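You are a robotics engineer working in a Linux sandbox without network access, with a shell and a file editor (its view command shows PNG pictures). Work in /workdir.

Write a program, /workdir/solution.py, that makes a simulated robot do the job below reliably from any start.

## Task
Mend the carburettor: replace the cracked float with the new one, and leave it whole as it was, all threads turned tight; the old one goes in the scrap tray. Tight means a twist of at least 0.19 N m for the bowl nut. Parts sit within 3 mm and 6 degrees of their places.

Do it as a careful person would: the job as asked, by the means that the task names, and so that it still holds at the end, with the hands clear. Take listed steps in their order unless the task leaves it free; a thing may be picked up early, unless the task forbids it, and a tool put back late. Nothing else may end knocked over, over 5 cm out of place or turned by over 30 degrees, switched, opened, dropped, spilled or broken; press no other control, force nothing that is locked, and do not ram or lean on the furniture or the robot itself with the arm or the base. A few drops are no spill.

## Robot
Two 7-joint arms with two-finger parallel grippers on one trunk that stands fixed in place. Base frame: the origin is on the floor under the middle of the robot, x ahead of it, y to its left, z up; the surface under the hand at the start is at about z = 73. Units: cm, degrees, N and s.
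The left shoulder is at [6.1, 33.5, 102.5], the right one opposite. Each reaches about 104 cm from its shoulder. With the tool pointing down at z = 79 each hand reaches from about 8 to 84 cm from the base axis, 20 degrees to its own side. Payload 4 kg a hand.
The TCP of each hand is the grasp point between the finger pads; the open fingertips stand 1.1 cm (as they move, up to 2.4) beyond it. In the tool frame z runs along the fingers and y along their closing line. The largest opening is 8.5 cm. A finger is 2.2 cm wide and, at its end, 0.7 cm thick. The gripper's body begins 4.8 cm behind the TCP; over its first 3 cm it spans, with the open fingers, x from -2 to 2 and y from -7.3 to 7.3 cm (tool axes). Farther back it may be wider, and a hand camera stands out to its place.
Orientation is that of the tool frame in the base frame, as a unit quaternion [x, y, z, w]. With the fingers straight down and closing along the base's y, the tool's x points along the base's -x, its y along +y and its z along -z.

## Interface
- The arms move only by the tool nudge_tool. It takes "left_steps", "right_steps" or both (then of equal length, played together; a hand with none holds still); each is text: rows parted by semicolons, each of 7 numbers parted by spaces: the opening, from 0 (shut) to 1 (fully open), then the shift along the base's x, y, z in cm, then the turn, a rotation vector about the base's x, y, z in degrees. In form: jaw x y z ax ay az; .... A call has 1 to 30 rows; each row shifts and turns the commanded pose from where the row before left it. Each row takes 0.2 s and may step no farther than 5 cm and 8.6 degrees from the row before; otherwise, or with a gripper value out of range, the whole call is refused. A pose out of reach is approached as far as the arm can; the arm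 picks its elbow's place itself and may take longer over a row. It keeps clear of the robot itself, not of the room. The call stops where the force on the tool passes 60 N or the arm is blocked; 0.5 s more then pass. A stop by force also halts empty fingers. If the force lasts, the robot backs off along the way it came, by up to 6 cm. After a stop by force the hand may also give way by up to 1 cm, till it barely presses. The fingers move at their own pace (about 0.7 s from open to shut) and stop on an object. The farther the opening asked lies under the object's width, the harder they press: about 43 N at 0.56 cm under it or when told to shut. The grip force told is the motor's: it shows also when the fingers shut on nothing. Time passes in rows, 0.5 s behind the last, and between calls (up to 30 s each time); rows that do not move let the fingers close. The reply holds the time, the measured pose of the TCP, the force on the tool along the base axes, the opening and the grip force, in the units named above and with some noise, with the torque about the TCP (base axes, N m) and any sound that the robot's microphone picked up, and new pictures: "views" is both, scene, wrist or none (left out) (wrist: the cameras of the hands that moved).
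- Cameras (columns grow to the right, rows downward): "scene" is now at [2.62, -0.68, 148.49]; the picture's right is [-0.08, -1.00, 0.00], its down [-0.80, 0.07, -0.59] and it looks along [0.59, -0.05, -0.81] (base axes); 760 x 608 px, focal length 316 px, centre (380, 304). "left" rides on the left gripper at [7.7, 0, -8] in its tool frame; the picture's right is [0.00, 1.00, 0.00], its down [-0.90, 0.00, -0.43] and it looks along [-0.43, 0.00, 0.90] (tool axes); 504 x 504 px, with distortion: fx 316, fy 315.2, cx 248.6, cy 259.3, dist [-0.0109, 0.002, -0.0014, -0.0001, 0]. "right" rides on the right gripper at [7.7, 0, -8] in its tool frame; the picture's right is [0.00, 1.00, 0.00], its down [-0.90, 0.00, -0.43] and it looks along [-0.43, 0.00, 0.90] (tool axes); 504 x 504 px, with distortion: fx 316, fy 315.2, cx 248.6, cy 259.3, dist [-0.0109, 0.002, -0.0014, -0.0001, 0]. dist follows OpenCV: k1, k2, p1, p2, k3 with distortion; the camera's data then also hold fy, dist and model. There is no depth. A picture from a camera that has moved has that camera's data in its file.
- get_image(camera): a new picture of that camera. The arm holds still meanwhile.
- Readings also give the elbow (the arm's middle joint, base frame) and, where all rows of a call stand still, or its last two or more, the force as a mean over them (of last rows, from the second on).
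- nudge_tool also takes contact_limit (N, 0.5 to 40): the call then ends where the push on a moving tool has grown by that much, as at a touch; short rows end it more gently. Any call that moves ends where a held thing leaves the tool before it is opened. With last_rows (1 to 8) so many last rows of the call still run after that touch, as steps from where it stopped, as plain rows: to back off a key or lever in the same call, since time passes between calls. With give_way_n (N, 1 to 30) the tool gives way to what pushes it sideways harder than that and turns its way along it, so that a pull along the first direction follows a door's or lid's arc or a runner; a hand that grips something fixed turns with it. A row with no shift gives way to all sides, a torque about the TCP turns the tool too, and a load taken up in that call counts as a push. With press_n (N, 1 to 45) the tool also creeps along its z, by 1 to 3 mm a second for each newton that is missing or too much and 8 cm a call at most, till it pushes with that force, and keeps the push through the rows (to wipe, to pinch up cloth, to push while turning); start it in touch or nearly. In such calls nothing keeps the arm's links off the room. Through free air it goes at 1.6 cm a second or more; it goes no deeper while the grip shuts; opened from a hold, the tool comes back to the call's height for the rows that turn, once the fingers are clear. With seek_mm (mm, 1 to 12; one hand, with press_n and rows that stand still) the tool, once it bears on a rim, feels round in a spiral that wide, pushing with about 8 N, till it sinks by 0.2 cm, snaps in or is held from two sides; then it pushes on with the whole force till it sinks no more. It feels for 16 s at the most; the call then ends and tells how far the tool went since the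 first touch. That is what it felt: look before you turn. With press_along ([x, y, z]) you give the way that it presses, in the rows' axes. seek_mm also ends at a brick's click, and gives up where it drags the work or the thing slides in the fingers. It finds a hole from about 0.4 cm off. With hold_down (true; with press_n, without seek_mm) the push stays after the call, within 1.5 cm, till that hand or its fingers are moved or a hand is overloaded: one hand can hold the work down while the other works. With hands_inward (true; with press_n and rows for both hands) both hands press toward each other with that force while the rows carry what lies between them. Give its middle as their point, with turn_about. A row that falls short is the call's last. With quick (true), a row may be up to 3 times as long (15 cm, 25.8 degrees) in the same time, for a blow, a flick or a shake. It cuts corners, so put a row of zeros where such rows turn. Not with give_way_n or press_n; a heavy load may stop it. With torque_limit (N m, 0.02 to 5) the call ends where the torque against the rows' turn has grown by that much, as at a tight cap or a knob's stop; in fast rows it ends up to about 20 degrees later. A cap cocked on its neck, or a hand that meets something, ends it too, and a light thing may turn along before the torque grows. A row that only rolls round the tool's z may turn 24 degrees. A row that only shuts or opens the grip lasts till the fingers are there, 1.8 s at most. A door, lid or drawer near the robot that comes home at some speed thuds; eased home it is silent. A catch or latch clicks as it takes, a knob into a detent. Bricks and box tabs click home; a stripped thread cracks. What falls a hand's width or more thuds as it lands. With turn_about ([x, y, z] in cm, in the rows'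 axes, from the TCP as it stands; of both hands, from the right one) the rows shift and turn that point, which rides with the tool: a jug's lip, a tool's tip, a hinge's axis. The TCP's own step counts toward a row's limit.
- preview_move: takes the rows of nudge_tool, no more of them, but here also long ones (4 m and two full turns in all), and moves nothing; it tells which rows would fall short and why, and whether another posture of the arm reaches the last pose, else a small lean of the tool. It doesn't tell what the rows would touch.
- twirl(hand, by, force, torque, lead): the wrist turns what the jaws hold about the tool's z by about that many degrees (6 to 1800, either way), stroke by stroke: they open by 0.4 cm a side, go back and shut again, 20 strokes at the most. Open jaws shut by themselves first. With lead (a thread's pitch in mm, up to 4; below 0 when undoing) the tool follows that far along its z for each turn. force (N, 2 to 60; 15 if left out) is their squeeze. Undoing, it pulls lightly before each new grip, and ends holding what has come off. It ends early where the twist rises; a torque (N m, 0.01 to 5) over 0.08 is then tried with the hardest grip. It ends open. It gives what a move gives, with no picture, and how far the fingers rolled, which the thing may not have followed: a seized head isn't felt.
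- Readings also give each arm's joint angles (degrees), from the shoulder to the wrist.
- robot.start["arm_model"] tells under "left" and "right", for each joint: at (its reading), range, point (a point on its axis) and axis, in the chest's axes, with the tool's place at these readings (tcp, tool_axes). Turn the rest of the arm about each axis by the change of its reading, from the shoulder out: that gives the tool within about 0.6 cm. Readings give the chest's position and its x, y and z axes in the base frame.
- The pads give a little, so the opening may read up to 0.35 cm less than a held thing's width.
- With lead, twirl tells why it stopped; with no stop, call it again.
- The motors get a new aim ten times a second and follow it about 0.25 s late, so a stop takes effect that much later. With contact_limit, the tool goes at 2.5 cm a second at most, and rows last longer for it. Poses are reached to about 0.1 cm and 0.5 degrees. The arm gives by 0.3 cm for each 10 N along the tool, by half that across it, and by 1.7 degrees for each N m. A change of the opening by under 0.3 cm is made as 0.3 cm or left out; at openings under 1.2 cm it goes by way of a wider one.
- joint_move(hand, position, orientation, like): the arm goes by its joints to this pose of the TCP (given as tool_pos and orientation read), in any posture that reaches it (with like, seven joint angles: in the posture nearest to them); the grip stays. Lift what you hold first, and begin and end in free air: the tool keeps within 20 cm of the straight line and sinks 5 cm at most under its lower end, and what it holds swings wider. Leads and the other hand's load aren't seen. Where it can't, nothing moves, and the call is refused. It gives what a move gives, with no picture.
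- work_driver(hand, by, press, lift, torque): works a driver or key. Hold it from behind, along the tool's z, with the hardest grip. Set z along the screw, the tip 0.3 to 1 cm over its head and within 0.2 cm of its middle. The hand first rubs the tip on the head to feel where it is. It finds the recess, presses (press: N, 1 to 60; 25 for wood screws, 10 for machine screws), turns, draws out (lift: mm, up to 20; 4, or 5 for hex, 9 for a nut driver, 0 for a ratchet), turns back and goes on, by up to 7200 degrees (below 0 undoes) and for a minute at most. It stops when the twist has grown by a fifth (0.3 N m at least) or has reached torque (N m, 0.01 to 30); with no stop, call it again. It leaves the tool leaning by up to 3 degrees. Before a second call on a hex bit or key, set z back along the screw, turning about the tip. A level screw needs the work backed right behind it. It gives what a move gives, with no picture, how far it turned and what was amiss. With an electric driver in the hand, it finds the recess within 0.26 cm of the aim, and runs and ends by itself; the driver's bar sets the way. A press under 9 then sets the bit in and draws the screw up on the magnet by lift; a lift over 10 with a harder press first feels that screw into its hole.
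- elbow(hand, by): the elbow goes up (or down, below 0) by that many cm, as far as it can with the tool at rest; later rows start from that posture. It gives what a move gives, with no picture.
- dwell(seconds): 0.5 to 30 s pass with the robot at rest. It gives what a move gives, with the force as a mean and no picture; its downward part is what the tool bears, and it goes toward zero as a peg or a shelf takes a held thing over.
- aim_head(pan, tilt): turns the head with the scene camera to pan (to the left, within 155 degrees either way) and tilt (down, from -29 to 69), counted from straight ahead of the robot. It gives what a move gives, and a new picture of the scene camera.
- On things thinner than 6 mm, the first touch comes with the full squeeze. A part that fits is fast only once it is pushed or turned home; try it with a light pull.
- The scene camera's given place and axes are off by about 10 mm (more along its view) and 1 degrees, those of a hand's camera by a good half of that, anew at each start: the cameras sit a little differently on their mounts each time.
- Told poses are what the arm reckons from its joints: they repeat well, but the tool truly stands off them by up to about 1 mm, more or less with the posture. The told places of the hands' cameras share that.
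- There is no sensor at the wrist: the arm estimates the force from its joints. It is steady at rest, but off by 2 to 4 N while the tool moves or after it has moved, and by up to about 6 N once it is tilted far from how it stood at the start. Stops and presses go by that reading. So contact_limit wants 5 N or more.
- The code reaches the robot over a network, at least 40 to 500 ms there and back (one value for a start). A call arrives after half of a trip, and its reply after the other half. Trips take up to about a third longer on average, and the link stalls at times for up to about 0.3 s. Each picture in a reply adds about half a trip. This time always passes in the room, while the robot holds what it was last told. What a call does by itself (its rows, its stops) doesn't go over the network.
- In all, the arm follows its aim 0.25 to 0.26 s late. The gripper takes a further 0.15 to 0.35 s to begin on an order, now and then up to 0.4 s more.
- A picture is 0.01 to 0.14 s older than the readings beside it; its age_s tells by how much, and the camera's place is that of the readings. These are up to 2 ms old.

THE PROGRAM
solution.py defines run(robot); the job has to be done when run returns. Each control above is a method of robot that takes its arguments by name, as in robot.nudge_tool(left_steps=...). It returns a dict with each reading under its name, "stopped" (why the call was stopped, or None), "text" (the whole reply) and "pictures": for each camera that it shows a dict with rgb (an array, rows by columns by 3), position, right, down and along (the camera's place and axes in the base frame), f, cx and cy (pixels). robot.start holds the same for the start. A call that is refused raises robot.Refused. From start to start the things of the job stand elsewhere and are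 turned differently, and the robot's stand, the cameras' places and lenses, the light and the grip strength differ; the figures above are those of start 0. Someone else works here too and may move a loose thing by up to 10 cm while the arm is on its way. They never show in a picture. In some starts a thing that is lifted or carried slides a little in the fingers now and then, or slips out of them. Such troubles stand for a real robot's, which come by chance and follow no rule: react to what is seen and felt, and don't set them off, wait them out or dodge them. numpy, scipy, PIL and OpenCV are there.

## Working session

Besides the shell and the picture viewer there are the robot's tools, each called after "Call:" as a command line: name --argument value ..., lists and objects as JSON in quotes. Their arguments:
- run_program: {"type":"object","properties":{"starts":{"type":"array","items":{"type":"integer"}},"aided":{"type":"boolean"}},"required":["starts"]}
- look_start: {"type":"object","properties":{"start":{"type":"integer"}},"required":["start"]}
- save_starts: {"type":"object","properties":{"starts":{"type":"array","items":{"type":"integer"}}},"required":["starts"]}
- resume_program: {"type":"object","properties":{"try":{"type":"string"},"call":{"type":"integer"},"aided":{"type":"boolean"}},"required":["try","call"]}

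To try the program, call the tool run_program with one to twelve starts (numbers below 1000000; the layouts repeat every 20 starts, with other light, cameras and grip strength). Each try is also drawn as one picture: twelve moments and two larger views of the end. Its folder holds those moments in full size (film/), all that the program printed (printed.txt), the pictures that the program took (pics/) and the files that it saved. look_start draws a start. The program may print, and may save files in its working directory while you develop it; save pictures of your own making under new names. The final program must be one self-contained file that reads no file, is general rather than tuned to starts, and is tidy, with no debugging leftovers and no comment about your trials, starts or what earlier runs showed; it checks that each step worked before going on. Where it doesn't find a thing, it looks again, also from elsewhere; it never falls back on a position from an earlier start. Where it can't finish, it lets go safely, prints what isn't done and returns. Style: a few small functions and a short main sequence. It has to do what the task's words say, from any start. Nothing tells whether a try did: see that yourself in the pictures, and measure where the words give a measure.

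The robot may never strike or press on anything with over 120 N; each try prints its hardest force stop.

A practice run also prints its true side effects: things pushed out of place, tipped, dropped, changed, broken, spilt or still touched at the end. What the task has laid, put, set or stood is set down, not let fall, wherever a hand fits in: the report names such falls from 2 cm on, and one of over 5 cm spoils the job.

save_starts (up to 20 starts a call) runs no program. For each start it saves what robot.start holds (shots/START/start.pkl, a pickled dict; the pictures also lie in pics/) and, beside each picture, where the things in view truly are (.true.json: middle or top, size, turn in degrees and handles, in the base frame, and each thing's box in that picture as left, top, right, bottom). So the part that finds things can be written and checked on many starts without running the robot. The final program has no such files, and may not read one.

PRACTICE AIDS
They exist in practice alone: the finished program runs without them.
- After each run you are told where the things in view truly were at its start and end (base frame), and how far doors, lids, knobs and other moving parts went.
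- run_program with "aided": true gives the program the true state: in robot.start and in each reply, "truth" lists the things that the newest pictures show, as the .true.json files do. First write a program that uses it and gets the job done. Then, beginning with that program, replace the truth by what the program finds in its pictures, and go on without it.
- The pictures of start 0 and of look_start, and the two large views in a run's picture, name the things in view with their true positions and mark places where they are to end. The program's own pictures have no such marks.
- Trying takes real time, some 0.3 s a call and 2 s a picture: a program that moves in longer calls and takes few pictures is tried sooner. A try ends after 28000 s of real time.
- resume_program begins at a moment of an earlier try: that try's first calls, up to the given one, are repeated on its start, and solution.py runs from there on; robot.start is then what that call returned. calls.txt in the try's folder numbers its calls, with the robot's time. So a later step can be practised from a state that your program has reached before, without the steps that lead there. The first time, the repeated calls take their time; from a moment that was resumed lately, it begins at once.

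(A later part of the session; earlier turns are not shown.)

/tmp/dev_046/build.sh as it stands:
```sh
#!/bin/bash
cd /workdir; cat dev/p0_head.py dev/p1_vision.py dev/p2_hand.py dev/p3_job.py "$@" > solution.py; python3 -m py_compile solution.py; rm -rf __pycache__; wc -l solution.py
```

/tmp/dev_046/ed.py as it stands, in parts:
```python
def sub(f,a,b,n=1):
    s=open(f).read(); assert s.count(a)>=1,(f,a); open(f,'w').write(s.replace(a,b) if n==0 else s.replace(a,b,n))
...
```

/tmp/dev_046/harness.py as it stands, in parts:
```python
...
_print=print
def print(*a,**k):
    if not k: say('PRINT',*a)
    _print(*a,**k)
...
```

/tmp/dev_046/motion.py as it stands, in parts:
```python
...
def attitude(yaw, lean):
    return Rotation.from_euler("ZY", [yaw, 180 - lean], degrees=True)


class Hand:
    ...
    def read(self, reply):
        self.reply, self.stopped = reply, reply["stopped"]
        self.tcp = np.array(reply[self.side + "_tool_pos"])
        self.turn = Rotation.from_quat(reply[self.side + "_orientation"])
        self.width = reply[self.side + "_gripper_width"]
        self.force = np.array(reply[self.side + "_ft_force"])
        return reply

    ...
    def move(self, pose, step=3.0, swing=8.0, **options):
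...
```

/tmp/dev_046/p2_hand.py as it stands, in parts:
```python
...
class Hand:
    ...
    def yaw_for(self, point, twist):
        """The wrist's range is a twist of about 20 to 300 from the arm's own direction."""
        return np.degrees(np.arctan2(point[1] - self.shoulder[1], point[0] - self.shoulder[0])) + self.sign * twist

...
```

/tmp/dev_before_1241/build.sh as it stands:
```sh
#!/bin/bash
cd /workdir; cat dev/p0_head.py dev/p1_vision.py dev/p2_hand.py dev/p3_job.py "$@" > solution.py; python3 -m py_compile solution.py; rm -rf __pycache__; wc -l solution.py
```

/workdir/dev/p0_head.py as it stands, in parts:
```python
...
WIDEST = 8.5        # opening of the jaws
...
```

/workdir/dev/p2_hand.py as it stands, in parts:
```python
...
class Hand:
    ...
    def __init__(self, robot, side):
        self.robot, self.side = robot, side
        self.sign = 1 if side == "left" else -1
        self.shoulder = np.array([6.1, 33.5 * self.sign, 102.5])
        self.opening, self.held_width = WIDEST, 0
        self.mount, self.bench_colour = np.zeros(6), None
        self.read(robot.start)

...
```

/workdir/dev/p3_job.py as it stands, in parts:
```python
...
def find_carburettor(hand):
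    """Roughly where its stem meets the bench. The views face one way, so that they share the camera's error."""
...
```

Call:
run_program --starts '[2505]' --aided true

```text
start 2505: the program ran to its end; ended at 40 s after 29 calls; force stops 0; side effects: none; picture: runs/052_start2505/film.png
truly, at the start (base frame, cm): new float middle [43.6, 3.0, 74.0], turned -165.0 degrees; float bowl middle [59.2, 5.0, 80.7], turned -90.0 degrees; bowl nut middle [59.2, 5.0, 83.6], turned -90.0 degrees; scrap tray top [71.2, 17.0, 73.4], turned -90.0 degrees; flange nut middle [57.9, 31.0, 74.8], turned -90.0 degrees; stem seal middle [57.9, 35.5, 74.8], turned -90.0 degrees; outer valve spring middle [63.6, 35.0, 75.9], turned -90.0 degrees; spring seat middle [57.9, 40.3, 75.2], turned -90.0 degrees; inner valve spring middle [63.6, 40.3, 75.9], turned -90.0 degrees; rocker carrier middle [69.5, 33.2, 75.1], turned -90.0 degrees; variator boss middle [56.7, -16.0, 74.9], turned -90.0 degrees; spring retainer middle [69.7, 40.7, 74.8], turned -90.0 degrees; scrap tray middle [71.2, 17.0, 74.2], turned -90.0 degrees; lapped cylinder head middle [64.1, 51.6, 80.6], turned -90.0 degrees; plate slide middle [62.2, -15.9, 73.8], turned -90.0 degrees; parts board middle [63.9, 51.5, 74.2], turned -90.0 degrees
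truly, at the end (base frame, cm): new float middle [43.6, 3.0, 74.0], turned -165.0 degrees; float bowl middle [59.2, 5.0, 80.7], turned -90.0 degrees; bowl nut middle [59.2, 5.0, 83.6], turned -90.0 degrees; scrap tray top [71.2, 17.0, 73.4], turned -90.0 degrees; scrap tray middle [71.2, 17.0, 74.2], turned -90.0 degrees; variator boss middle [56.7, -16.0, 74.9], turned -90.0 degrees; plate slide middle [62.2, -15.9, 73.8], turned -90.0 degrees; plate slide middle [66.7, -15.9, 73.8], turned -90.0 degrees; flange nut middle [57.9, 31.0, 74.8], turned -90.0 degrees; plate slide middle [71.2, -15.9, 73.8], turned -90.0 degrees; outer valve spring middle [63.6, 35.0, 75.9], turned -90.0 degrees; rocker carrier middle [69.5, 33.2, 75.1], turned -90.0 degrees; stem seal middle [57.9, 35.5, 74.8], turned -90.0 degrees; leaflet middle [93.4, 6.1, 86.3], turned -90.0 degrees; inner valve spring middle [63.6, 40.3, 75.9], turned -90.0 degrees; spring seat middle [57.9, 40.3, 75.2], turned -90.0 degrees
the hand cannot get at the stem
```

```bash
cd /workdir; cp dev/final_v1.py solution.py; cat runs/052_start2505/dev.txt; cut -c1-1500 runs/052_start2505/calls.log
```

```text
   8 nut 2 bowl nut 0.77 [59.05  5.04 83.15] tilt 0 err [-0.15  0.04 -0.45] 0
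  12 nut 5 bowl nut 0.75 [59.03  5.05 83.19] tilt 0 err [-0.17  0.05 -0.41] 0
  40 PRINT the hand cannot get at the stem
[137.4, -45.0, 84.0, 90.6, 44.8, 93.8, 127.8] [22.9, 21.5, -14.5, 67.7, 5.2, 91.4, 143.7] [47.21, 26.96, 104.3] [0.0, 1.0, 0.0, 0.001]
{'left': {'at': [137.43, -45.0, 83.95, 90.59, 44.85, 93.8, 127.84], 'range': [[-175.0, 175.0], [-126.0, 126.0], [-175.0, 175.0], [2.0, 145.0], [-175.0, 175.0], [-117.0, 117.0], [-175.0, 175.0]], 'point': [[6.0, 33.0, -12.84], [6.36, 32.6, 0.0], [17.75, 42.2, 14.88], [28.33, 52.01, 30.2], [40.72, 35.34, 32.05], [47.19, 26.98, 32.76], [47.2, 26.97, 16.02]], 'axis': [[0.0, 0.0, -1.0], [0.6765, -0.7364, 0.0], [0.5207, 0.4783, 0.7072], [0.5891, 0.3982, -0.7031], [0.6125, -0.7876, 0.0672], [0.7893, 0.614, 0.0007], [0.0011, -0.0003, -1.0]], 'slides': [False, False, False, False, False, False, False], 'tcp': [47.22, 26.96, 1.81], 'tool_axes': [[-1.0, -0.0005, -0.0011], [-0.0005, 1.0, -0.0003], [0.0011, -0.0003, -1.0]]}, 'right': {'at': [22.9, 21.46, -14.47, 67.71, 5.22, 91.41, 143.73], 'range': [[-175.0, 175.0], [-126.0, 126.0], [-175.0, 175.0], [2.0, 145.0], [-175.0, 175.0], [-117.0, 117.0], [-175.0, 175.0]], 'point': [[6.0, -33.0, -12.84], [6.21, -33.49, 0.0], [13.55, -31.09, 19.58], [20.26, -27.58, 39.22], [36.68, -14.74, 39.8], [45.21, -8.46, 40.07], [45.2, -8.44, 23.32]], 'axis': [[0.0, 0.0, 1.0], [-0.3892, 0.9212, 0.0], [-0.337, -0.1424, -0.9307], [-0.591, 0.8014, 0.0914], [-0.8059, -0.5915, -0.0253], [-0.5917, 0.8062, 0.0005], [-0.0002, -0.0007, 1.0]], 'slides': [False, False, False, False, False, False, False], 'tcp': [45.2, -8.43, 9.12], 'tool_axes': [[-1.0, -0.0001, -0.0002], [-0.0001, 1.0, 0.0007], [0.0002, 0.0007, -1.0]]}}
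1 4 nudge 14 j8.50 [-13.19 -36.58  -3.6    0.     0.   -63.94] {} -> [ 32.02 -44.96 107.99] yaw -64 z [ 0. -0.] w 8.53 F [-0.3, 0.4, 0.9] T [-0.04, -0.05, -0.04] q7 139.7 
nudge_tool [137.4, -45.0, 84.0, 90.6, 44.8, 93.8, 127.8] [28.31, 51.98, 132.7] None
2 7 nudge 20 j8.50 [  9.08 -31.66  -1.3   -0.08   0.03 142.73] {} -> [ 52.96   6.75 103.36] yaw 92 z [-0. -0.] w 8.53 F [-0.1, -0.1, -1.9] T [-0.06, 0.08, 0.17] q7 23.6 
nudge_tool [175.3, -55.3, 91.2, 65.8, 57.1, 102.4, 23.6] [40.19, 34.6, 127.01] None
4 8 nudge 9 j8.50 [ 6.81 -1.69 -0.36  0.2   0.04 60.3 ] {} -> [ 53.37   6.86 103.36] yaw 95 z [ 0.   -0.01] w 8.53 F [0.8, 0.2, -1.1] T [-0.2, 0.01, 0.07] q7 23.5 
nudge_tool [175.3, -52.1, 97.6, 65.6, 52.4, 98.7, 23.5] [38.81, 34.4, 128.79] None
6 11 nudge 7 j8.50 [ 5.59 -7.76 -0.36  0.33  0.27 51.84] {} -> [ 53.56   6.73 103.42] yaw 96 z [ 0.   -0.01] w 8.53 F [0.3, 0.2, 0.1] T [-0.13, 0.15, 0.13] q7 19.8 
nudge_tool [175.4, -55.8, 90.5, 65.1, 58.2, 102.6, 19.8] [40.41, 34.6, 126.6] None
8 12 nudge 9 j8.50 [ 7.33  3.53 -0.42  0.41  0.54 60.85] {} -> [ 57.08   8.63 103.21] yaw 127 z [ 0.01 -0.01] w 8.53 F [0.2, -1.0, -0.1] T [0.0, 0.02, 0.22] q7 -3.9 
nudge_tool [175.2, -56.9, 92.9, 59.2, 59.5, 103.4, -3.9] [40.9, 34.7, 125.98] None
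10 17 nudge 15 j8.50 [  -5.92   -4.24   -4.66    0.67   -0.31 -107.84] {} -> [52.88  5.74 99.79] yaw 48 z [ 0. -0.] w 8.53 F [1.9, 0.3, -0.2] T [-0.05, 0.22, 0.1] q7 64.6 
nudge_tool [175.4, -57.4, 92.7, 70.3, 58.4, 98.0, 64.6] [41.09, 34.6, 125.71] None
12 18 nudge 13 j8.50 [ 1.67 -2.02 -1.24  0.15  0.2  90.62] {} -> [53.08  5.69 99.74] yaw 52 z [ 0.   -0.01] w 8.53 F [1.6, 0.0, 0.4] T [-0.07, 0.05, 0.23] q7 61.4 
nudge_tool [175.3, -57.3, 93.2, 70.1, 58.0, 97.4, 61.4] [41.0, 34.69, 125.8] None
14 24 nudge 28 j8.50 [  0.36   1.31  -1.19   0.35   0.55 206.93] {} -> [53.36  7.1  98.67] yaw -101 z [0. 0.] w 8.53 F [0.3, -0.1, -0.7] T [-0.07, -0.1, 0.22] q7 -137.5 
nudge_tool [175.5, -48.8, 110.6, 71.9, 44.9, 87.3, -137.5] [37.3, 34.08, 130.58] None
16 26 nudge 4 j8.50 [ 5.63 -0.06 -9.12 -0.16 -0.   12.61] {} -> [59.02  7.02 89.54] yaw -89 z [ 0. -0.] w 8.53 F [0.7, -0.9, -1.0] T [0.03, 0.1, 0.18] q7 -152.0 
nudge_tool [175.4, -65.4, 101.9, 68.3, 62.8, 88.6, -152.0] [44.02, 34.8, 120.5] None
18 27 nudge 12 j8.50 [  2.03  -1.92   0.01   0.11  -0.1  -89.47] {} -> [59.47  6.9  89.58] yaw -103 z [-0.   -0.01] w 8.53 F [-0.6, 0.8, 1.1] T [-0.31, -0.05, 0.21] q7 -139.6 
nudge_tool [175.3, -69.7, 94.1, 67.2, 69.6, 93.8, -139.6] [45.22, 34.99, 117.69] None
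20 29 nudge 23 j8.50 [  -0.36   -3.86   -0.03   -0.01   -0.19 -165.35] {} -> [59.38  6.68 89.51] yaw -121 z [ 0.   -0.01] w 8.53 F [-0.5, -0.8, -0.2] T [-0.07, -0.03, 0.12] q7 -121.7 
nudge_tool [175.3, -69.0, 95.5, 67.6, 68.4, 92.4, -121.7] [45.0, 34.99, 118.1] None
22 30 nudge 30 j8.50 [  -2.18   -1.6     0.04    0.08    0.25 -222.5 ] {} -> [59.16  6.71 89.56] yaw -136 z [-0.01 -0.01] w 8.53 F [0.0, -0.2, 1.4] T [-0.15, 0.15, 0.16] q7 -107.8 
nudge_tool [175.2, -71.3, 91.2, 67.4, 71.5, 95.5, -107.8] [45.59, 35.08, 116.6] None
23 31 nudge 2 j8.50 [ -0.15  -0.11   0.    -0.01   0.03 -14.83] {} -> [59.11  6.69 89.59] yaw -150 z [-0.   -0.01] w 8.53 F [-0.3, 0.1, -0.3] T [-0.02, -0.06, 0.05] q7 -92.5 
nudge_tool [175.4, -69.1, 95.2, 67.6, 68.3, 93.0, -92.5] [44.99, 34.9, 118.1] None
25 36 nudge 2 j0.00 [0. 0. 0. 0. 0. 0.] {} -> [59.11  6.69 89.56] yaw -150 z [-0.   -0.01] w 0.0 F [-0.4, 0.1, 0.0] T [-0.03, -0.1, 0.13] q7 -92.5 
nudge_tool [175.3, -69.1, 95.1, 67.6, 68.4, 93.0, -92.5] [45.1, 34.91, 118.09] None
26 37 nudge 8 j0.00 [ -0.06  -1.86  -0.01   0.22  -0.3  -58.23] {} -> [59.11  6.69 89.56] yaw -150 z [-0.   -0.01] w 0.0 F [-0.4, 0.3, -0.1] T [-0.07, -0.08, 0.13] q7 -92.5 
nudge_tool [175.3, -69.1, 95.1, 67.6, 68.4, 93.0, -92.5] [45.1, 34.91, 118.09] None
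27 38 nudge 8 j0.00 [ -0.06  -1.86  -0.01   0.22  -0.3  -58.23] {} -> [59.19  6.77 89.55] yaw -153 z [-0.   -0.01] w 0.0 F [0.2, -0.3, 0.0] T [-0.14, 0.02, 0.23] q7 -88.6 
nudge_tool [175.4, -68.0, 97.4, 67.4, 66.5, 91.6, -88.6] [44.7, 34.9, 118.91] None
28 39 nudge 8 j0.00 [ -0.14  -1.94   0.     0.23  -0.3  -55.26] {} -> [59.17  6.72 89.53] yaw -157 z [-0.   -0.01] w 0.0 F [0.2, -1.1, 0.1] T [0.11, -0.11, 0.22] q7 -85.8 
nudge_tool [175.3, -69.2, 95.1, 67.5, 68.4, 93.0, -85.8] [45.11, 34.99, 118.0] None
29 40 nudge 7 j0.00 [ -0.12  -1.89   0.02   0.34  -0.29 -51.62] {} -> [59.29  6.72 89.62] yaw -159 z [-0.   -0.01] w 0.0 F [0.4, -1.2, 0.0] T [0.04, 0.07, 0.18] q7 -83.6 
nudge_tool [175.4, -69.3, 94.9, 67.1, 68.5, 93.3, -83.6] [45.1, 34.9, 118.0] None
```

```bash
cd /workdir; python3 - <<'EOF'
import pickle,glob
for f in sorted(glob.glob('shots/*/start.pkl'),key=lambda s:int(s.split('/')[1])):
    d=pickle.load(open(f,'rb')); print(f.split('/')[1],d['left_joint angles'],d['right_joint angles'],d['left_tool_pos'],d['right_tool_pos'])
EOF
```

```text
0 [7.4, 18.6, -29.6, 78.5, 9.3, 84.9, 143.9] [-36.9, 25.1, -84.0, 85.1, 25.0, 91.8, 134.4] [44.12, 12.78, 109.01] [40.77, -21.4, 111.23]
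1 [-18.3, 30.2, -56.7, 78.2, 25.0, 84.6, 143.1] [-0.3, 32.8, -39.9, 73.5, 20.5, 80.8, 142.0] [50.11, 21.05, 105.5] [52.44, -14.02, 102.36]
2 [9.4, 18.5, -26.1, 79.9, 8.1, 83.5, 144.7] [-28.6, 29.0, -64.0, 82.8, 26.1, 84.1, 144.9] [44.14, 12.87, 108.02] [48.41, -24.8, 105.75]
3 [1.7, 16.2, -31.0, 84.6, 8.3, 81.6, 147.1] [-27.0, 31.0, -64.2, 84.2, 28.0, 82.1, 142.3] [43.14, 15.84, 107.51] [48.81, -23.86, 103.91]
4 [5.6, 14.5, -25.2, 78.2, 6.1, 88.7, 149.8] [-48.6, 23.3, -91.1, 87.3, 23.3, 92.9, 138.6] [43.07, 16.16, 111.68] [38.91, -24.56, 112.27]
5 [-15.4, 9.4, -38.9, 90.3, 6.0, 82.4, 156.1] [-5.3, 19.0, -42.0, 86.5, 12.8, 79.4, 142.5] [40.32, 22.12, 109.0] [43.27, -15.52, 105.82]
6 [-2.1, 13.8, -31.1, 88.1, 7.1, 80.2, 150.5] [-33.9, 20.3, -73.7, 87.0, 19.5, 87.2, 140.3] [42.27, 18.14, 107.14] [40.86, -21.1, 109.89]
7 [4.6, 19.1, -31.0, 86.1, 10.0, 77.6, 143.6] [-49.2, 21.5, -88.3, 89.5, 21.5, 89.7, 140.9] [43.82, 13.83, 104.75] [38.89, -24.62, 111.07]
8 [-13.4, 23.6, -38.2, 85.5, 14.6, 75.9, 154.1] [-1.6, 31.1, -39.5, 73.2, 19.4, 82.1, 143.7] [49.05, 23.37, 102.83] [52.21, -15.29, 103.74]
9 [-9.7, 11.9, -37.1, 87.7, 7.2, 82.8, 152.3] [-6.2, 16.6, -40.2, 85.8, 10.8, 81.6, 145.6] [41.37, 20.0, 108.91] [42.8, -16.85, 107.41]
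10 [-8.2, 20.6, -28.5, 84.8, 10.0, 77.1, 159.0] [15.0, 20.2, -23.1, 71.1, 7.8, 90.2, 143.2] [48.69, 24.12, 104.09] [44.73, -10.48, 111.28]
11 [-8.4, 14.4, -19.4, 85.8, 4.8, 80.6, 168.9] [-0.5, 19.7, -37.9, 85.2, 12.0, 79.2, 141.9] [46.36, 28.38, 107.23] [43.76, -14.12, 105.58]
12 [-4.4, 30.8, -40.9, 76.9, 19.9, 79.4, 143.8] [-48.5, 28.8, -83.0, 83.3, 28.5, 92.6, 147.8] [51.78, 16.54, 102.38] [44.5, -31.24, 110.44]
13 [18.5, 22.1, -20.9, 72.5, 7.7, 86.8, 141.5] [-46.7, 30.9, -83.6, 84.9, 30.7, 91.1, 144.8] [45.16, 8.55, 108.89] [45.02, -30.46, 108.9]
14 [-7.1, 15.3, -20.3, 81.5, 5.3, 84.1, 166.9] [0.5, 20.4, -39.6, 80.2, 13.1, 83.8, 140.4] [47.03, 27.19, 109.02] [44.12, -13.11, 107.92]
15 [-8.0, 16.9, -44.2, 80.0, 11.7, 87.7, 144.7] [-16.3, 17.3, -53.6, 80.4, 13.8, 89.1, 143.8] [42.85, 16.69, 110.81] [42.31, -17.98, 111.53]
16 [2.0, 8.2, -19.2, 86.8, 2.7, 85.5, 158.7] [6.1, 19.0, -32.0, 73.6, 10.0, 90.1, 143.3] [40.77, 21.36, 110.78] [44.16, -12.92, 111.6]
17 [-4.8, 13.6, -33.7, 89.3, 7.7, 79.5, 150.4] [-11.4, 29.8, -48.1, 77.4, 22.0, 82.2, 144.2] [42.03, 18.68, 106.81] [50.91, -19.03, 104.3]
18 [-8.7, 17.4, -45.2, 82.0, 12.3, 85.6, 144.0] [-41.8, 24.7, -87.7, 85.9, 24.8, 92.7, 135.6] [42.86, 16.58, 109.56] [39.97, -22.83, 111.82]
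19 [-2.9, 20.3, -22.2, 83.3, 7.6, 77.9, 160.3] [-14.8, 16.6, -49.3, 87.1, 12.8, 81.9, 144.9] [49.07, 23.28, 104.53] [42.28, -18.23, 107.82]
```

Call:
save_starts --starts '[5000,5101,5202,5303,5404,5505,5606,5707,5808,5909,6010,6111,6212,6313,6414,6515,6616,6717,6818,6919]'

```text
shots/5000: start.pkl, pics/000_scene.true.json, pics/000_right.true.json, pics/000_left.true.json
shots/5101: start.pkl, pics/000_scene.true.json, pics/000_right.true.json, pics/000_left.true.json
shots/5202: start.pkl, pics/000_scene.true.json, pics/000_right.true.json, pics/000_left.true.json
shots/5303: start.pkl, pics/000_scene.true.json, pics/000_right.true.json, pics/000_left.true.json
shots/5404: start.pkl, pics/000_scene.true.json, pics/000_right.true.json, pics/000_left.true.json
shots/5505: start.pkl, pics/000_scene.true.json, pics/000_right.true.json, pics/000_left.true.json
shots/5606: start.pkl, pics/000_scene.true.json, pics/000_right.true.json, pics/000_left.true.json
shots/5707: start.pkl, pics/000_scene.true.json, pics/000_right.true.json, pics/000_left.true.json
shots/5808: start.pkl, pics/000_scene.true.json, pics/000_right.true.json, pics/000_left.true.json
shots/5909: start.pkl, pics/000_scene.true.json, pics/000_right.true.json, pics/000_left.true.json
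shots/6010: start.pkl, pics/000_scene.true.json, pics/000_right.true.json, pics/000_left.true.json
shots/6111: start.pkl, pics/000_scene.true.json, pics/000_right.true.json, pics/000_left.true.json
shots/6212: start.pkl, pics/000_scene.true.json, pics/000_right.true.json, pics/000_left.true.json
shots/6313: start.pkl, pics/000_scene.true.json, pics/000_right.true.json, pics/000_left.true.json
shots/6414: start.pkl, pics/000_scene.true.json, pics/000_right.true.json, pics/000_left.true.json
shots/6515: start.pkl, pics/000_scene.true.json, pics/000_right.true.json, pics/000_left.true.json
shots/6616: start.pkl, pics/000_scene.true.json, pics/000_right.true.json, pics/000_left.true.json
shots/6717: start.pkl, pics/000_scene.true.json, pics/000_right.true.json, pics/000_left.true.json
shots/6818: start.pkl, pics/000_scene.true.json, pics/000_right.true.json, pics/000_left.true.json
shots/6919: start.pkl, pics/000_scene.true.json, pics/000_right.true.json, pics/000_left.true.json
```

```bash
cd /workdir; cat > /tmp/post.py <<'EOF'
import pickle,glob,sys
lo=int(sys.argv[1])
for f in sorted(glob.glob('shots/*/start.pkl'),key=lambda s:int(s.split('/')[1])):
    if int(f.split('/')[1])<lo: continue
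    d=pickle.load(open(f,'rb')); print(f.split('/')[1],d['left_joint angles'],d['right_joint angles'],d['left_tool_pos'],d['right_tool_pos'],[round(x,2) for x in d['left_orientation']] if abs(d['left_orientation'][1])<0.99 else '',[round(x,2) for x in d['right_orientation']] if abs(d['right_orientation'][1])<0.99 else '')
EOF
python3 /tmp/post.py 5000
# initial camera places in all earlier runs
python3 - <<'EOF'
import glob,json,numpy as np
seen={}
for d in glob.glob('/workdir/runs/*_start*'):
    s=int(d.split('start')[1])
    try: seen[s]=[json.load(open(f'{d}/pics/000_{c}.json'))['position'] for c in ('left','right')]
    except Exception as e: pass
a=np.array(list(seen.values())); print(len(a)); print(a.min(0),a.max(0))
EOF
```

```text
5000 [9.9, 18.0, -26.2, 72.8, 7.9, 90.8, 145.2] [-20.7, 31.7, -60.1, 80.6, 27.4, 83.1, 141.2] [44.12, 12.92, 112.18] [49.95, -21.43, 104.17]  
5101 [-4.3, 12.0, -31.9, 84.7, 6.3, 85.1, 152.4] [15.8, 20.7, -22.7, 71.2, 7.9, 89.6, 142.8] [41.82, 19.15, 110.12] [44.89, -10.01, 110.86]  
5202 [13.1, 18.7, -22.4, 76.6, 7.0, 86.1, 145.0] [-46.4, 28.7, -81.4, 82.8, 28.4, 92.1, 147.4] [44.38, 12.07, 109.39] [44.99, -30.53, 110.27]  
5303 [-26.1, 34.0, -68.1, 82.4, 31.4, 84.3, 138.4] [-14.6, 31.2, -52.1, 80.8, 24.6, 79.7, 142.3] [49.39, 22.75, 104.02] [50.63, -19.72, 102.43]  
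5404 [12.5, 22.9, -27.7, 80.6, 10.6, 79.1, 139.6] [-40.4, 33.5, -81.1, 85.0, 33.0, 89.3, 140.6] [44.92, 9.61, 104.56] [46.55, -28.14, 106.92]  
5505 [-12.3, 25.3, -39.5, 84.9, 16.3, 75.6, 151.5] [-2.4, 17.2, -38.9, 76.4, 10.7, 90.1, 144.7] [49.59, 22.27, 102.12] [43.28, -15.48, 112.02]  
5606 [-12.9, 30.3, -49.3, 80.0, 22.9, 80.0, 143.6] [-7.9, 18.1, -44.0, 86.1, 12.6, 80.8, 143.4] [50.67, 19.55, 102.87] [42.98, -16.34, 106.82]  
5707 [11.1, 23.7, -30.8, 80.3, 12.3, 79.1, 138.1] [-42.3, 28.6, -74.9, 87.5, 27.7, 85.0, 146.8] [45.08, 9.33, 104.45] [45.78, -29.24, 106.32]  
5808 [-15.4, 20.9, -35.2, 89.6, 12.2, 73.3, 158.5] [2.8, 22.8, -38.8, 83.1, 14.3, 79.1, 137.9] [47.84, 25.72, 102.12] [44.46, -11.69, 104.69]  
5909 [-15.3, 31.7, -56.0, 76.8, 26.0, 84.6, 141.2] [-28.6, 38.2, -69.0, 81.3, 35.6, 84.1, 140.5] [50.76, 19.39, 104.98] [51.9, -25.67, 102.19]  
6010 [-40.3, 25.9, -88.1, 85.4, 25.9, 93.3, 133.9] [-20.8, 33.2, -61.7, 80.8, 28.9, 82.9, 139.4] [40.19, 22.42, 111.73] [50.17, -20.97, 103.52]  
6111 [-47.8, 31.2, -82.3, 89.6, 31.1, 86.4, 144.8] [18.2, 23.3, -21.7, 78.3, 8.7, 79.9, 140.0] [44.77, 30.87, 106.18] [45.22, -8.09, 104.86]  
6212 [16.3, 20.8, -22.5, 69.0, 7.9, 91.6, 142.7] [118.5, -34.0, 81.3, 91.5, 33.6, 93.5, 143.3] [44.92, 9.9, 111.94] [42.82, -33.49, 109.08]  
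6313 [-4.3, 29.8, -40.4, 74.8, 19.0, 82.1, 145.1] [-45.6, 32.6, -75.1, 87.7, 31.7, 83.9, 149.5] [51.65, 16.89, 104.14] [47.53, -33.16, 104.37]  
6414 [-40.3, 27.4, -72.5, 84.9, 26.1, 86.7, 148.1] [7.6, 22.0, -31.8, 83.6, 11.7, 77.7, 140.0] [46.1, 28.83, 107.62] [44.52, -11.32, 104.07]  
6515 [-5.7, 31.8, -44.9, 74.9, 22.1, 82.0, 142.2] [-17.9, 17.2, -53.4, 86.7, 13.8, 83.0, 144.2] [51.85, 16.33, 103.44] [42.04, -18.56, 108.23]  
6616 [27.4, 23.6, 51.7, 89.7, -18.9, 75.9, -153.4] [18.6, 23.9, -23.0, 73.8, 9.1, 84.0, 139.2] [49.25, 38.83, 102.01] [45.38, -7.19, 106.94]  
6717 [5.2, 13.2, -23.7, 79.3, 5.3, 88.6, 151.4] [-27.9, 31.3, -68.5, 78.9, 28.9, 88.8, 141.8] [42.66, 17.17, 111.84] [48.81, -23.93, 107.39]  
6818 [6.8, 21.6, -32.6, 82.3, 11.6, 79.5, 140.3] [-47.2, 22.7, -89.1, 87.4, 22.8, 91.9, 138.8] [44.47, 11.6, 105.16] [39.2, -24.2, 111.95]  
6919 [-14.3, 9.8, -38.6, 88.5, 6.0, 83.9, 155.4] [-13.1, 15.6, -47.6, 80.3, 11.4, 89.0, 146.4] [40.5, 21.66, 109.73] [42.22, -18.21, 111.81]  
52
[[ 32.56   8.45 109.87]
 [ 31.03 -31.49 110.1 ]] [[ 44.86  29.7  120.06]
 [ 44.78  -8.48 120.56]]
```

Call:
save_starts --starts '[7000,7001,7002,7003,7004,7005,7006,7007,7008,7009,7010,7011,7012,7013,7014,7015,7016,7017,7018,7019]'

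```text
shots/7000: start.pkl, pics/000_scene.true.json, pics/000_right.true.json, pics/000_left.true.json
shots/7001: start.pkl, pics/000_scene.true.json, pics/000_right.true.json, pics/000_left.true.json
shots/7002: start.pkl, pics/000_scene.true.json, pics/000_right.true.json, pics/000_left.true.json
shots/7003: start.pkl, pics/000_scene.true.json, pics/000_right.true.json, pics/000_left.true.json
shots/7004: start.pkl, pics/000_scene.true.json, pics/000_right.true.json, pics/000_left.true.json
shots/7005: start.pkl, pics/000_scene.true.json, pics/000_right.true.json, pics/000_left.true.json
shots/7006: start.pkl, pics/000_scene.true.json, pics/000_right.true.json, pics/000_left.true.json
shots/7007: start.pkl, pics/000_scene.true.json, pics/000_right.true.json, pics/000_left.true.json
shots/7008: start.pkl, pics/000_scene.true.json, pics/000_right.true.json, pics/000_left.true.json
shots/7009: start.pkl, pics/000_scene.true.json, pics/000_right.true.json, pics/000_left.true.json
shots/7010: start.pkl, pics/000_scene.true.json, pics/000_right.true.json, pics/000_left.true.json
shots/7011: start.pkl, pics/000_scene.true.json, pics/000_right.true.json, pics/000_left.true.json
shots/7012: start.pkl, pics/000_scene.true.json, pics/000_right.true.json, pics/000_left.true.json
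shots/7013: start.pkl, pics/000_scene.true.json, pics/000_right.true.json, pics/000_left.true.json
shots/7014: start.pkl, pics/000_scene.true.json, pics/000_right.true.json, pics/000_left.true.json
shots/7015: start.pkl, pics/000_scene.true.json, pics/000_right.true.json, pics/000_left.true.json
shots/7016: start.pkl, pics/000_scene.true.json, pics/000_right.true.json, pics/000_left.true.json
shots/7017: start.pkl, pics/000_scene.true.json, pics/000_right.true.json, pics/000_left.true.json
shots/7018: start.pkl, pics/000_scene.true.json, pics/000_right.true.json, pics/000_left.true.json
shots/7019: start.pkl, pics/000_scene.true.json, pics/000_right.true.json, pics/000_left.true.json
```

Call:
save_starts --starts '[7020,7021,7022,7023,7024,7025,7026,7027,7028,7029,7030,7031,7032,7033,7034,7035,7036,7037,7038,7039]'

```text
shots/7020: start.pkl, pics/000_scene.true.json, pics/000_right.true.json, pics/000_left.true.json
shots/7021: start.pkl, pics/000_scene.true.json, pics/000_right.true.json, pics/000_left.true.json
shots/7022: start.pkl, pics/000_scene.true.json, pics/000_right.true.json, pics/000_left.true.json
shots/7023: start.pkl, pics/000_scene.true.json, pics/000_right.true.json, pics/000_left.true.json
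shots/7024: start.pkl, pics/000_scene.true.json, pics/000_right.true.json, pics/000_left.true.json
shots/7025: start.pkl, pics/000_scene.true.json, pics/000_right.true.json, pics/000_left.true.json
shots/7026: start.pkl, pics/000_scene.true.json, pics/000_right.true.json, pics/000_left.true.json
shots/7027: start.pkl, pics/000_scene.true.json, pics/000_right.true.json, pics/000_left.true.json
shots/7028: start.pkl, pics/000_scene.true.json, pics/000_right.true.json, pics/000_left.true.json
shots/7029: start.pkl, pics/000_scene.true.json, pics/000_right.true.json, pics/000_left.true.json
shots/7030: start.pkl, pics/000_scene.true.json, pics/000_right.true.json, pics/000_left.true.json
shots/7031: start.pkl, pics/000_scene.true.json, pics/000_right.true.json, pics/000_left.true.json
shots/7032: start.pkl, pics/000_scene.true.json, pics/000_right.true.json, pics/000_left.true.json
shots/7033: start.pkl, pics/000_scene.true.json, pics/000_right.true.json, pics/000_left.true.json
shots/7034: start.pkl, pics/000_scene.true.json, pics/000_right.true.json, pics/000_left.true.json
shots/7035: start.pkl, pics/000_scene.true.json, pics/000_right.true.json, pics/000_left.true.json
shots/7036: start.pkl, pics/000_scene.true.json, pics/000_right.true.json, pics/000_left.true.json
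shots/7037: start.pkl, pics/000_scene.true.json, pics/000_right.true.json, pics/000_left.true.json
shots/7038: start.pkl, pics/000_scene.true.json, pics/000_right.true.json, pics/000_left.true.json
shots/7039: start.pkl, pics/000_scene.true.json, pics/000_right.true.json, pics/000_left.true.json
```

Call:
save_starts --starts '[7040,7041,7042,7043,7044,7045,7046,7047,7048,7049,7050,7051,7052,7053,7054,7055,7056,7057,7058,7059]'

```text
shots/7040: start.pkl, pics/000_scene.true.json, pics/000_right.true.json, pics/000_left.true.json
shots/7041: start.pkl, pics/000_scene.true.json, pics/000_right.true.json, pics/000_left.true.json
shots/7042: start.pkl, pics/000_scene.true.json, pics/000_right.true.json, pics/000_left.true.json
shots/7043: start.pkl, pics/000_scene.true.json, pics/000_right.true.json, pics/000_left.true.json
shots/7044: start.pkl, pics/000_scene.true.json, pics/000_right.true.json, pics/000_left.true.json
shots/7045: start.pkl, pics/000_scene.true.json, pics/000_right.true.json, pics/000_left.true.json
shots/7046: start.pkl, pics/000_scene.true.json, pics/000_right.true.json, pics/000_left.true.json
shots/7047: start.pkl, pics/000_scene.true.json, pics/000_right.true.json, pics/000_left.true.json
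shots/7048: start.pkl, pics/000_scene.true.json, pics/000_right.true.json, pics/000_left.true.json
shots/7049: start.pkl, pics/000_scene.true.json, pics/000_right.true.json, pics/000_left.true.json
shots/7050: start.pkl, pics/000_scene.true.json, pics/000_right.true.json, pics/000_left.true.json
shots/7051: start.pkl, pics/000_scene.true.json, pics/000_right.true.json, pics/000_left.true.json
shots/7052: start.pkl, pics/000_scene.true.json, pics/000_right.true.json, pics/000_left.true.json
shots/7053: start.pkl, pics/000_scene.true.json, pics/000_right.true.json, pics/000_left.true.json
shots/7054: start.pkl, pics/000_scene.true.json, pics/000_right.true.json, pics/000_left.true.json
shots/7055: start.pkl, pics/000_scene.true.json, pics/000_right.true.json, pics/000_left.true.json
shots/7056: start.pkl, pics/000_scene.true.json, pics/000_right.true.json, pics/000_left.true.json
shots/7057: start.pkl, pics/000_scene.true.json, pics/000_right.true.json, pics/000_left.true.json
shots/7058: start.pkl, pics/000_scene.true.json, pics/000_right.true.json, pics/000_left.true.json
shots/7059: start.pkl, pics/000_scene.true.json, pics/000_right.true.json, pics/000_left.true.json
```

Call:
save_starts --starts '[7060,7061,7062,7063,7064,7065,7066,7067,7068,7069,7070,7071,7072,7073,7074,7075,7076,7077,7078,7079]'

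```text
shots/7060: start.pkl, pics/000_scene.true.json, pics/000_right.true.json, pics/000_left.true.json
shots/7061: start.pkl, pics/000_scene.true.json, pics/000_right.true.json, pics/000_left.true.json
shots/7062: start.pkl, pics/000_scene.true.json, pics/000_right.true.json, pics/000_left.true.json
shots/7063: start.pkl, pics/000_scene.true.json, pics/000_right.true.json, pics/000_left.true.json
shots/7064: start.pkl, pics/000_scene.true.json, pics/000_right.true.json, pics/000_left.true.json
shots/7065: start.pkl, pics/000_scene.true.json, pics/000_right.true.json, pics/000_left.true.json
shots/7066: start.pkl, pics/000_scene.true.json, pics/000_right.true.json, pics/000_left.true.json
shots/7067: start.pkl, pics/000_scene.true.json, pics/000_right.true.json, pics/000_left.true.json
shots/7068: start.pkl, pics/000_scene.true.json, pics/000_right.true.json, pics/000_left.true.json
shots/7069: start.pkl, pics/000_scene.true.json, pics/000_right.true.json, pics/000_left.true.json
shots/7070: start.pkl, pics/000_scene.true.json, pics/000_right.true.json, pics/000_left.true.json
shots/7071: start.pkl, pics/000_scene.true.json, pics/000_right.true.json, pics/000_left.true.json
shots/7072: start.pkl, pics/000_scene.true.json, pics/000_right.true.json, pics/000_left.true.json
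shots/7073: start.pkl, pics/000_scene.true.json, pics/000_right.true.json, pics/000_left.true.json
shots/7074: start.pkl, pics/000_scene.true.json, pics/000_right.true.json, pics/000_left.true.json
shots/7075: start.pkl, pics/000_scene.true.json, pics/000_right.true.json, pics/000_left.true.json
shots/7076: start.pkl, pics/000_scene.true.json, pics/000_right.true.json, pics/000_left.true.json
shots/7077: start.pkl, pics/000_scene.true.json, pics/000_right.true.json, pics/000_left.true.json
shots/7078: start.pkl, pics/000_scene.true.json, pics/000_right.true.json, pics/000_left.true.json
shots/7079: start.pkl, pics/000_scene.true.json, pics/000_right.true.json, pics/000_left.true.json
```

Call:
save_starts --starts '[7080,7081,7082,7083,7084,7085,7086,7087,7088,7089,7090,7091,7092,7093,7094,7095,7096,7097,7098,7099]'

```text
shots/7080: start.pkl, pics/000_scene.true.json, pics/000_right.true.json, pics/000_left.true.json
shots/7081: start.pkl, pics/000_scene.true.json, pics/000_right.true.json, pics/000_left.true.json
shots/7082: start.pkl, pics/000_scene.true.json, pics/000_right.true.json, pics/000_left.true.json
shots/7083: start.pkl, pics/000_scene.true.json, pics/000_right.true.json, pics/000_left.true.json
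shots/7084: start.pkl, pics/000_scene.true.json, pics/000_right.true.json, pics/000_left.true.json
shots/7085: start.pkl, pics/000_scene.true.json, pics/000_right.true.json, pics/000_left.true.json
shots/7086: start.pkl, pics/000_scene.true.json, pics/000_right.true.json, pics/000_left.true.json
shots/7087: start.pkl, pics/000_scene.true.json, pics/000_right.true.json, pics/000_left.true.json
shots/7088: start.pkl, pics/000_scene.true.json, pics/000_right.true.json, pics/000_left.true.json
shots/7089: start.pkl, pics/000_scene.true.json, pics/000_right.true.json, pics/000_left.true.json
shots/7090: start.pkl, pics/000_scene.true.json, pics/000_right.true.json, pics/000_left.true.json
shots/7091: start.pkl, pics/000_scene.true.json, pics/000_right.true.json, pics/000_left.true.json
shots/7092: start.pkl, pics/000_scene.true.json, pics/000_right.true.json, pics/000_left.true.json
shots/7093: start.pkl, pics/000_scene.true.json, pics/000_right.true.json, pics/000_left.true.json
shots/7094: start.pkl, pics/000_scene.true.json, pics/000_right.true.json, pics/000_left.true.json
shots/7095: start.pkl, pics/000_scene.true.json, pics/000_right.true.json, pics/000_left.true.json
shots/7096: start.pkl, pics/000_scene.true.json, pics/000_right.true.json, pics/000_left.true.json
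shots/7097: start.pkl, pics/000_scene.true.json, pics/000_right.true.json, pics/000_left.true.json
shots/7098: start.pkl, pics/000_scene.true.json, pics/000_right.true.json, pics/000_left.true.json
shots/7099: start.pkl, pics/000_scene.true.json, pics/000_right.true.json, pics/000_left.true.json
```

```bash
cd /workdir; cat > /tmp/post.py <<'EOF'
import pickle,glob,sys,numpy as np
n=0; ok=[]; P=[]
for f in sorted(glob.glob('shots/*/start.pkl'),key=lambda s:int(s.split('/')[1])):
    d=pickle.load(open(f,'rb')); n+=1
    for s in ('left','right'):
        q=d[s+'_joint angles']; P.append(np.array(d[s+'_tool_pos'])*[1,1 if s=='left' else -1,1])
        if abs(q[0])>70 or q[1]<0 or q[2]>0 or q[6]<100 or q[5]<0 or abs(d[s+'_orientation'][1])<0.99: print(f.split('/')[1],s,q,d[s+'_tool_pos'],d[s+'_elbow'],d['left_tool_pos'],d['right_tool_pos'])
        else: ok.append(q)
print(n,np.min(ok,0),np.max(ok,0),np.min(P,0),np.max(P,0))
EOF
python3 /tmp/post.py
```

```text
6212 right [118.5, -34.0, 81.3, 91.5, 33.6, 93.5, 143.3] [42.82, -33.49, 109.08] [18.0, -52.72, 137.69] [44.92, 9.9, 111.94] [42.82, -33.49, 109.08]
6616 left [27.4, 23.6, 51.7, 89.7, -18.9, 75.9, -153.4] [49.25, 38.83, 102.01] [21.7, 25.69, 140.81] [49.25, 38.83, 102.01] [45.38, -7.19, 106.94]
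7005 left [40.6, 21.0, 58.1, 80.3, -17.7, 88.3, -163.8] [48.76, 31.67, 109.51] [18.39, 23.52, 141.6] [48.76, 31.67, 109.51] [43.71, -14.21, 105.52]
7011 left [36.6, 30.0, 67.3, 80.6, -27.5, 87.1, -150.9] [51.57, 35.63, 105.85] [23.82, 20.88, 138.6] [51.57, 35.63, 105.85] [44.88, -10.04, 103.38]
7034 left [140.2, -43.8, 83.4, 84.9, 44.1, 98.2, 128.6] [47.79, 26.03, 107.25] [28.71, 50.49, 133.3] [47.79, 26.03, 107.25] [50.04, -21.27, 106.06]
7056 left [36.3, 21.0, 63.9, 81.1, -18.8, 89.3, -153.8] [47.55, 37.8, 110.02] [19.09, 24.5, 141.59] [47.55, 37.8, 110.02] [44.46, -11.72, 112.52]
7071 left [58.8, 16.9, 79.6, 85.6, -16.6, 91.0, -160.0] [43.4, 32.77, 112.09] [13.6, 22.6, 142.61] [43.4, 32.77, 112.09] [45.17, -8.52, 103.84]
7076 left [125.9, -36.8, 65.8, 91.9, 34.1, 102.6, 123.1] [37.53, 26.55, 112.8] [21.2, 52.5, 136.48] [37.53, 26.55, 112.8] [37.35, -4.75, 109.64]
7076 right [42.0, 15.0, 0.2, 79.6, 0.0, 85.4, 138.2] [37.35, -4.75, 109.64] [14.5, -26.08, 143.12] [37.53, 26.55, 112.8] [37.35, -4.75, 109.64]
7096 left [133.1, -41.4, 84.2, 90.5, 41.3, 93.4, 132.2] [46.23, 28.64, 105.83] [25.49, 52.21, 134.5] [46.23, 28.64, 105.83] [44.91, -9.94, 107.98]
140 [-52.8   6.7 -98.2  67.9   2.   73.3 126.8] [ 22.1  41.7 -15.4  93.8  40.3  97.7 171.3] [ 37.35   4.75 102.01] [ 52.73  38.83 112.98]
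```

```bash
cd /workdir; cmp solution.py dev/final_v1.py && echo same; cat dev/ed.py; grep -n "park\|CAMERA =" dev/p*.py; cat dev/sum.py
```

```text
same
def sub(f,a,b,n=1):
    s=open(f).read(); assert s.count(a)>=1,(f,a); open(f,'w').write(s.replace(a,b) if n==0 else s.replace(a,b,n))
p0,p1,p2,p3,h=('dev/p0_head.py','dev/p1_vision.py','dev/p2_hand.py','dev/p3_job.py','dev/harness.py')
dev/p0_head.py:41:CAMERA = np.array([7.7, 0.0, -8.0])
dev/p2_hand.py:118:    def park(self):
dev/p2_hand.py:129:        self.park()
dev/p3_job.py:380:    """Give the job to the hand on the carburettor's side and park the other."""
dev/p3_job.py:381:    right.park()
dev/p3_job.py:385:    left.park()
# brief of dev.txt: only the unusual lines
import sys,glob,re
import numpy as np
for d in [d for a in sys.argv[1:] for d in sorted(glob.glob(f'runs/{a}*'))]:
    print('==',d[5:]); pulls=[]
    for l in open(d+'/dev.txt'):
        l=l.rstrip(); w=l.split()
        m=re.search(r'(\d\.\d\d) \[.*tilt (\d+) err \[(.*)\] (\d+)',l)
        if w[1]=='pull': pulls.append(w[2]+('b' if float(w[3])<2.5 else '')); continue
        if m:
            sc=float(m[1]); e=np.array(m[3].split(),float); tt=int(m[4])
            if w[1]=='tray' and np.hypot(*e[:2])<4: continue
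            if w[1]=='nut' and sc>.55 and np.abs(e).max()<2: continue
            if w[1] in('part','hover') and sc>.62 and np.hypot(*e[:2])<.25 and abs(e[2])<.32 and tt==0 and not ('bowl' in l and 'nut' not in l and int(m[2])>20): continue
        if w[1]=='grip' and abs(float(w[5]))<=15 and abs(float(w[7]))<=15: continue
        if w[1]=='put' and 'True' in l and np.abs(np.array(re.search(r'\[(.*)\]',l)[1].split(),float)).max()<.3: continue
        if 'torque asked' in l or 'held thing left' in l: continue
        print(l[:150])
    print('   pulls',' '.join(p for p in pulls if p!='0.00'),len(pulls))
```

```bash
cd /workdir; python3 - <<'EOF'
exec(open('dev/ed.py').read())
sub(p0,'CAMERA = np.array([7.7, 0.0, -8.0])\n','CAMERA = np.array([7.7, 0.0, -8.0])\nPARKED = np.array([32.0, 45.0, 108.0])   # the left TCP; the right one opposite\nPOSTURE = [-20, 25, -60, 85, 20, 85, 140]   # elbow up and out: from there the joints have room for the whole bench\n')
sub(p2,'''    def park(self):
        point = [32, 45 * self.sign, 108]
        self.move(point, self.yaw_for(point, 40), 0)
''','''    def get_ready(self):
        """From whatever posture to the working one, parked at the side."""
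        turn = attitude(self.yaw_for(self.parked, 40), 0).as_quat()
        self.read(self.robot.joint_move(hand=self.side, position=list(self.parked), orientation=list(turn), like=POSTURE))

    def park(self):
        self.move(self.parked, self.yaw_for(self.parked, 40), 0)
''')
sub(p2,'''        self.opening, self.held_width = WIDEST, 0
        self.mount''','''        self.parked = PARKED * (1, self.sign, 1)
        self.opening, self.held_width = WIDEST, 0
        self.mount''')
sub(p3,'''    right.park()
    base = find_carburettor(left)''','''    right.get_ready()
    left.get_ready()
    base = find_carburettor(left)''')
EOF
cat > dev/x.py <<'EOF'


def main(robot):
    hands = Hand(robot, "left"), Hand(robot, "right")
    for h in hands[::-1]:
        try:
            h.get_ready(); r=robot.rep; _print(h.side,r['t'],r[h.side+'_joint angles'],h.tcp,'%.0f'%h.yaw,r['stopped'])
        except robot.Refused as e: _print(h.side,'refused',e)
EOF
dev/build.sh dev/harness.py dev/x.py
```

```text
885 solution.py
```

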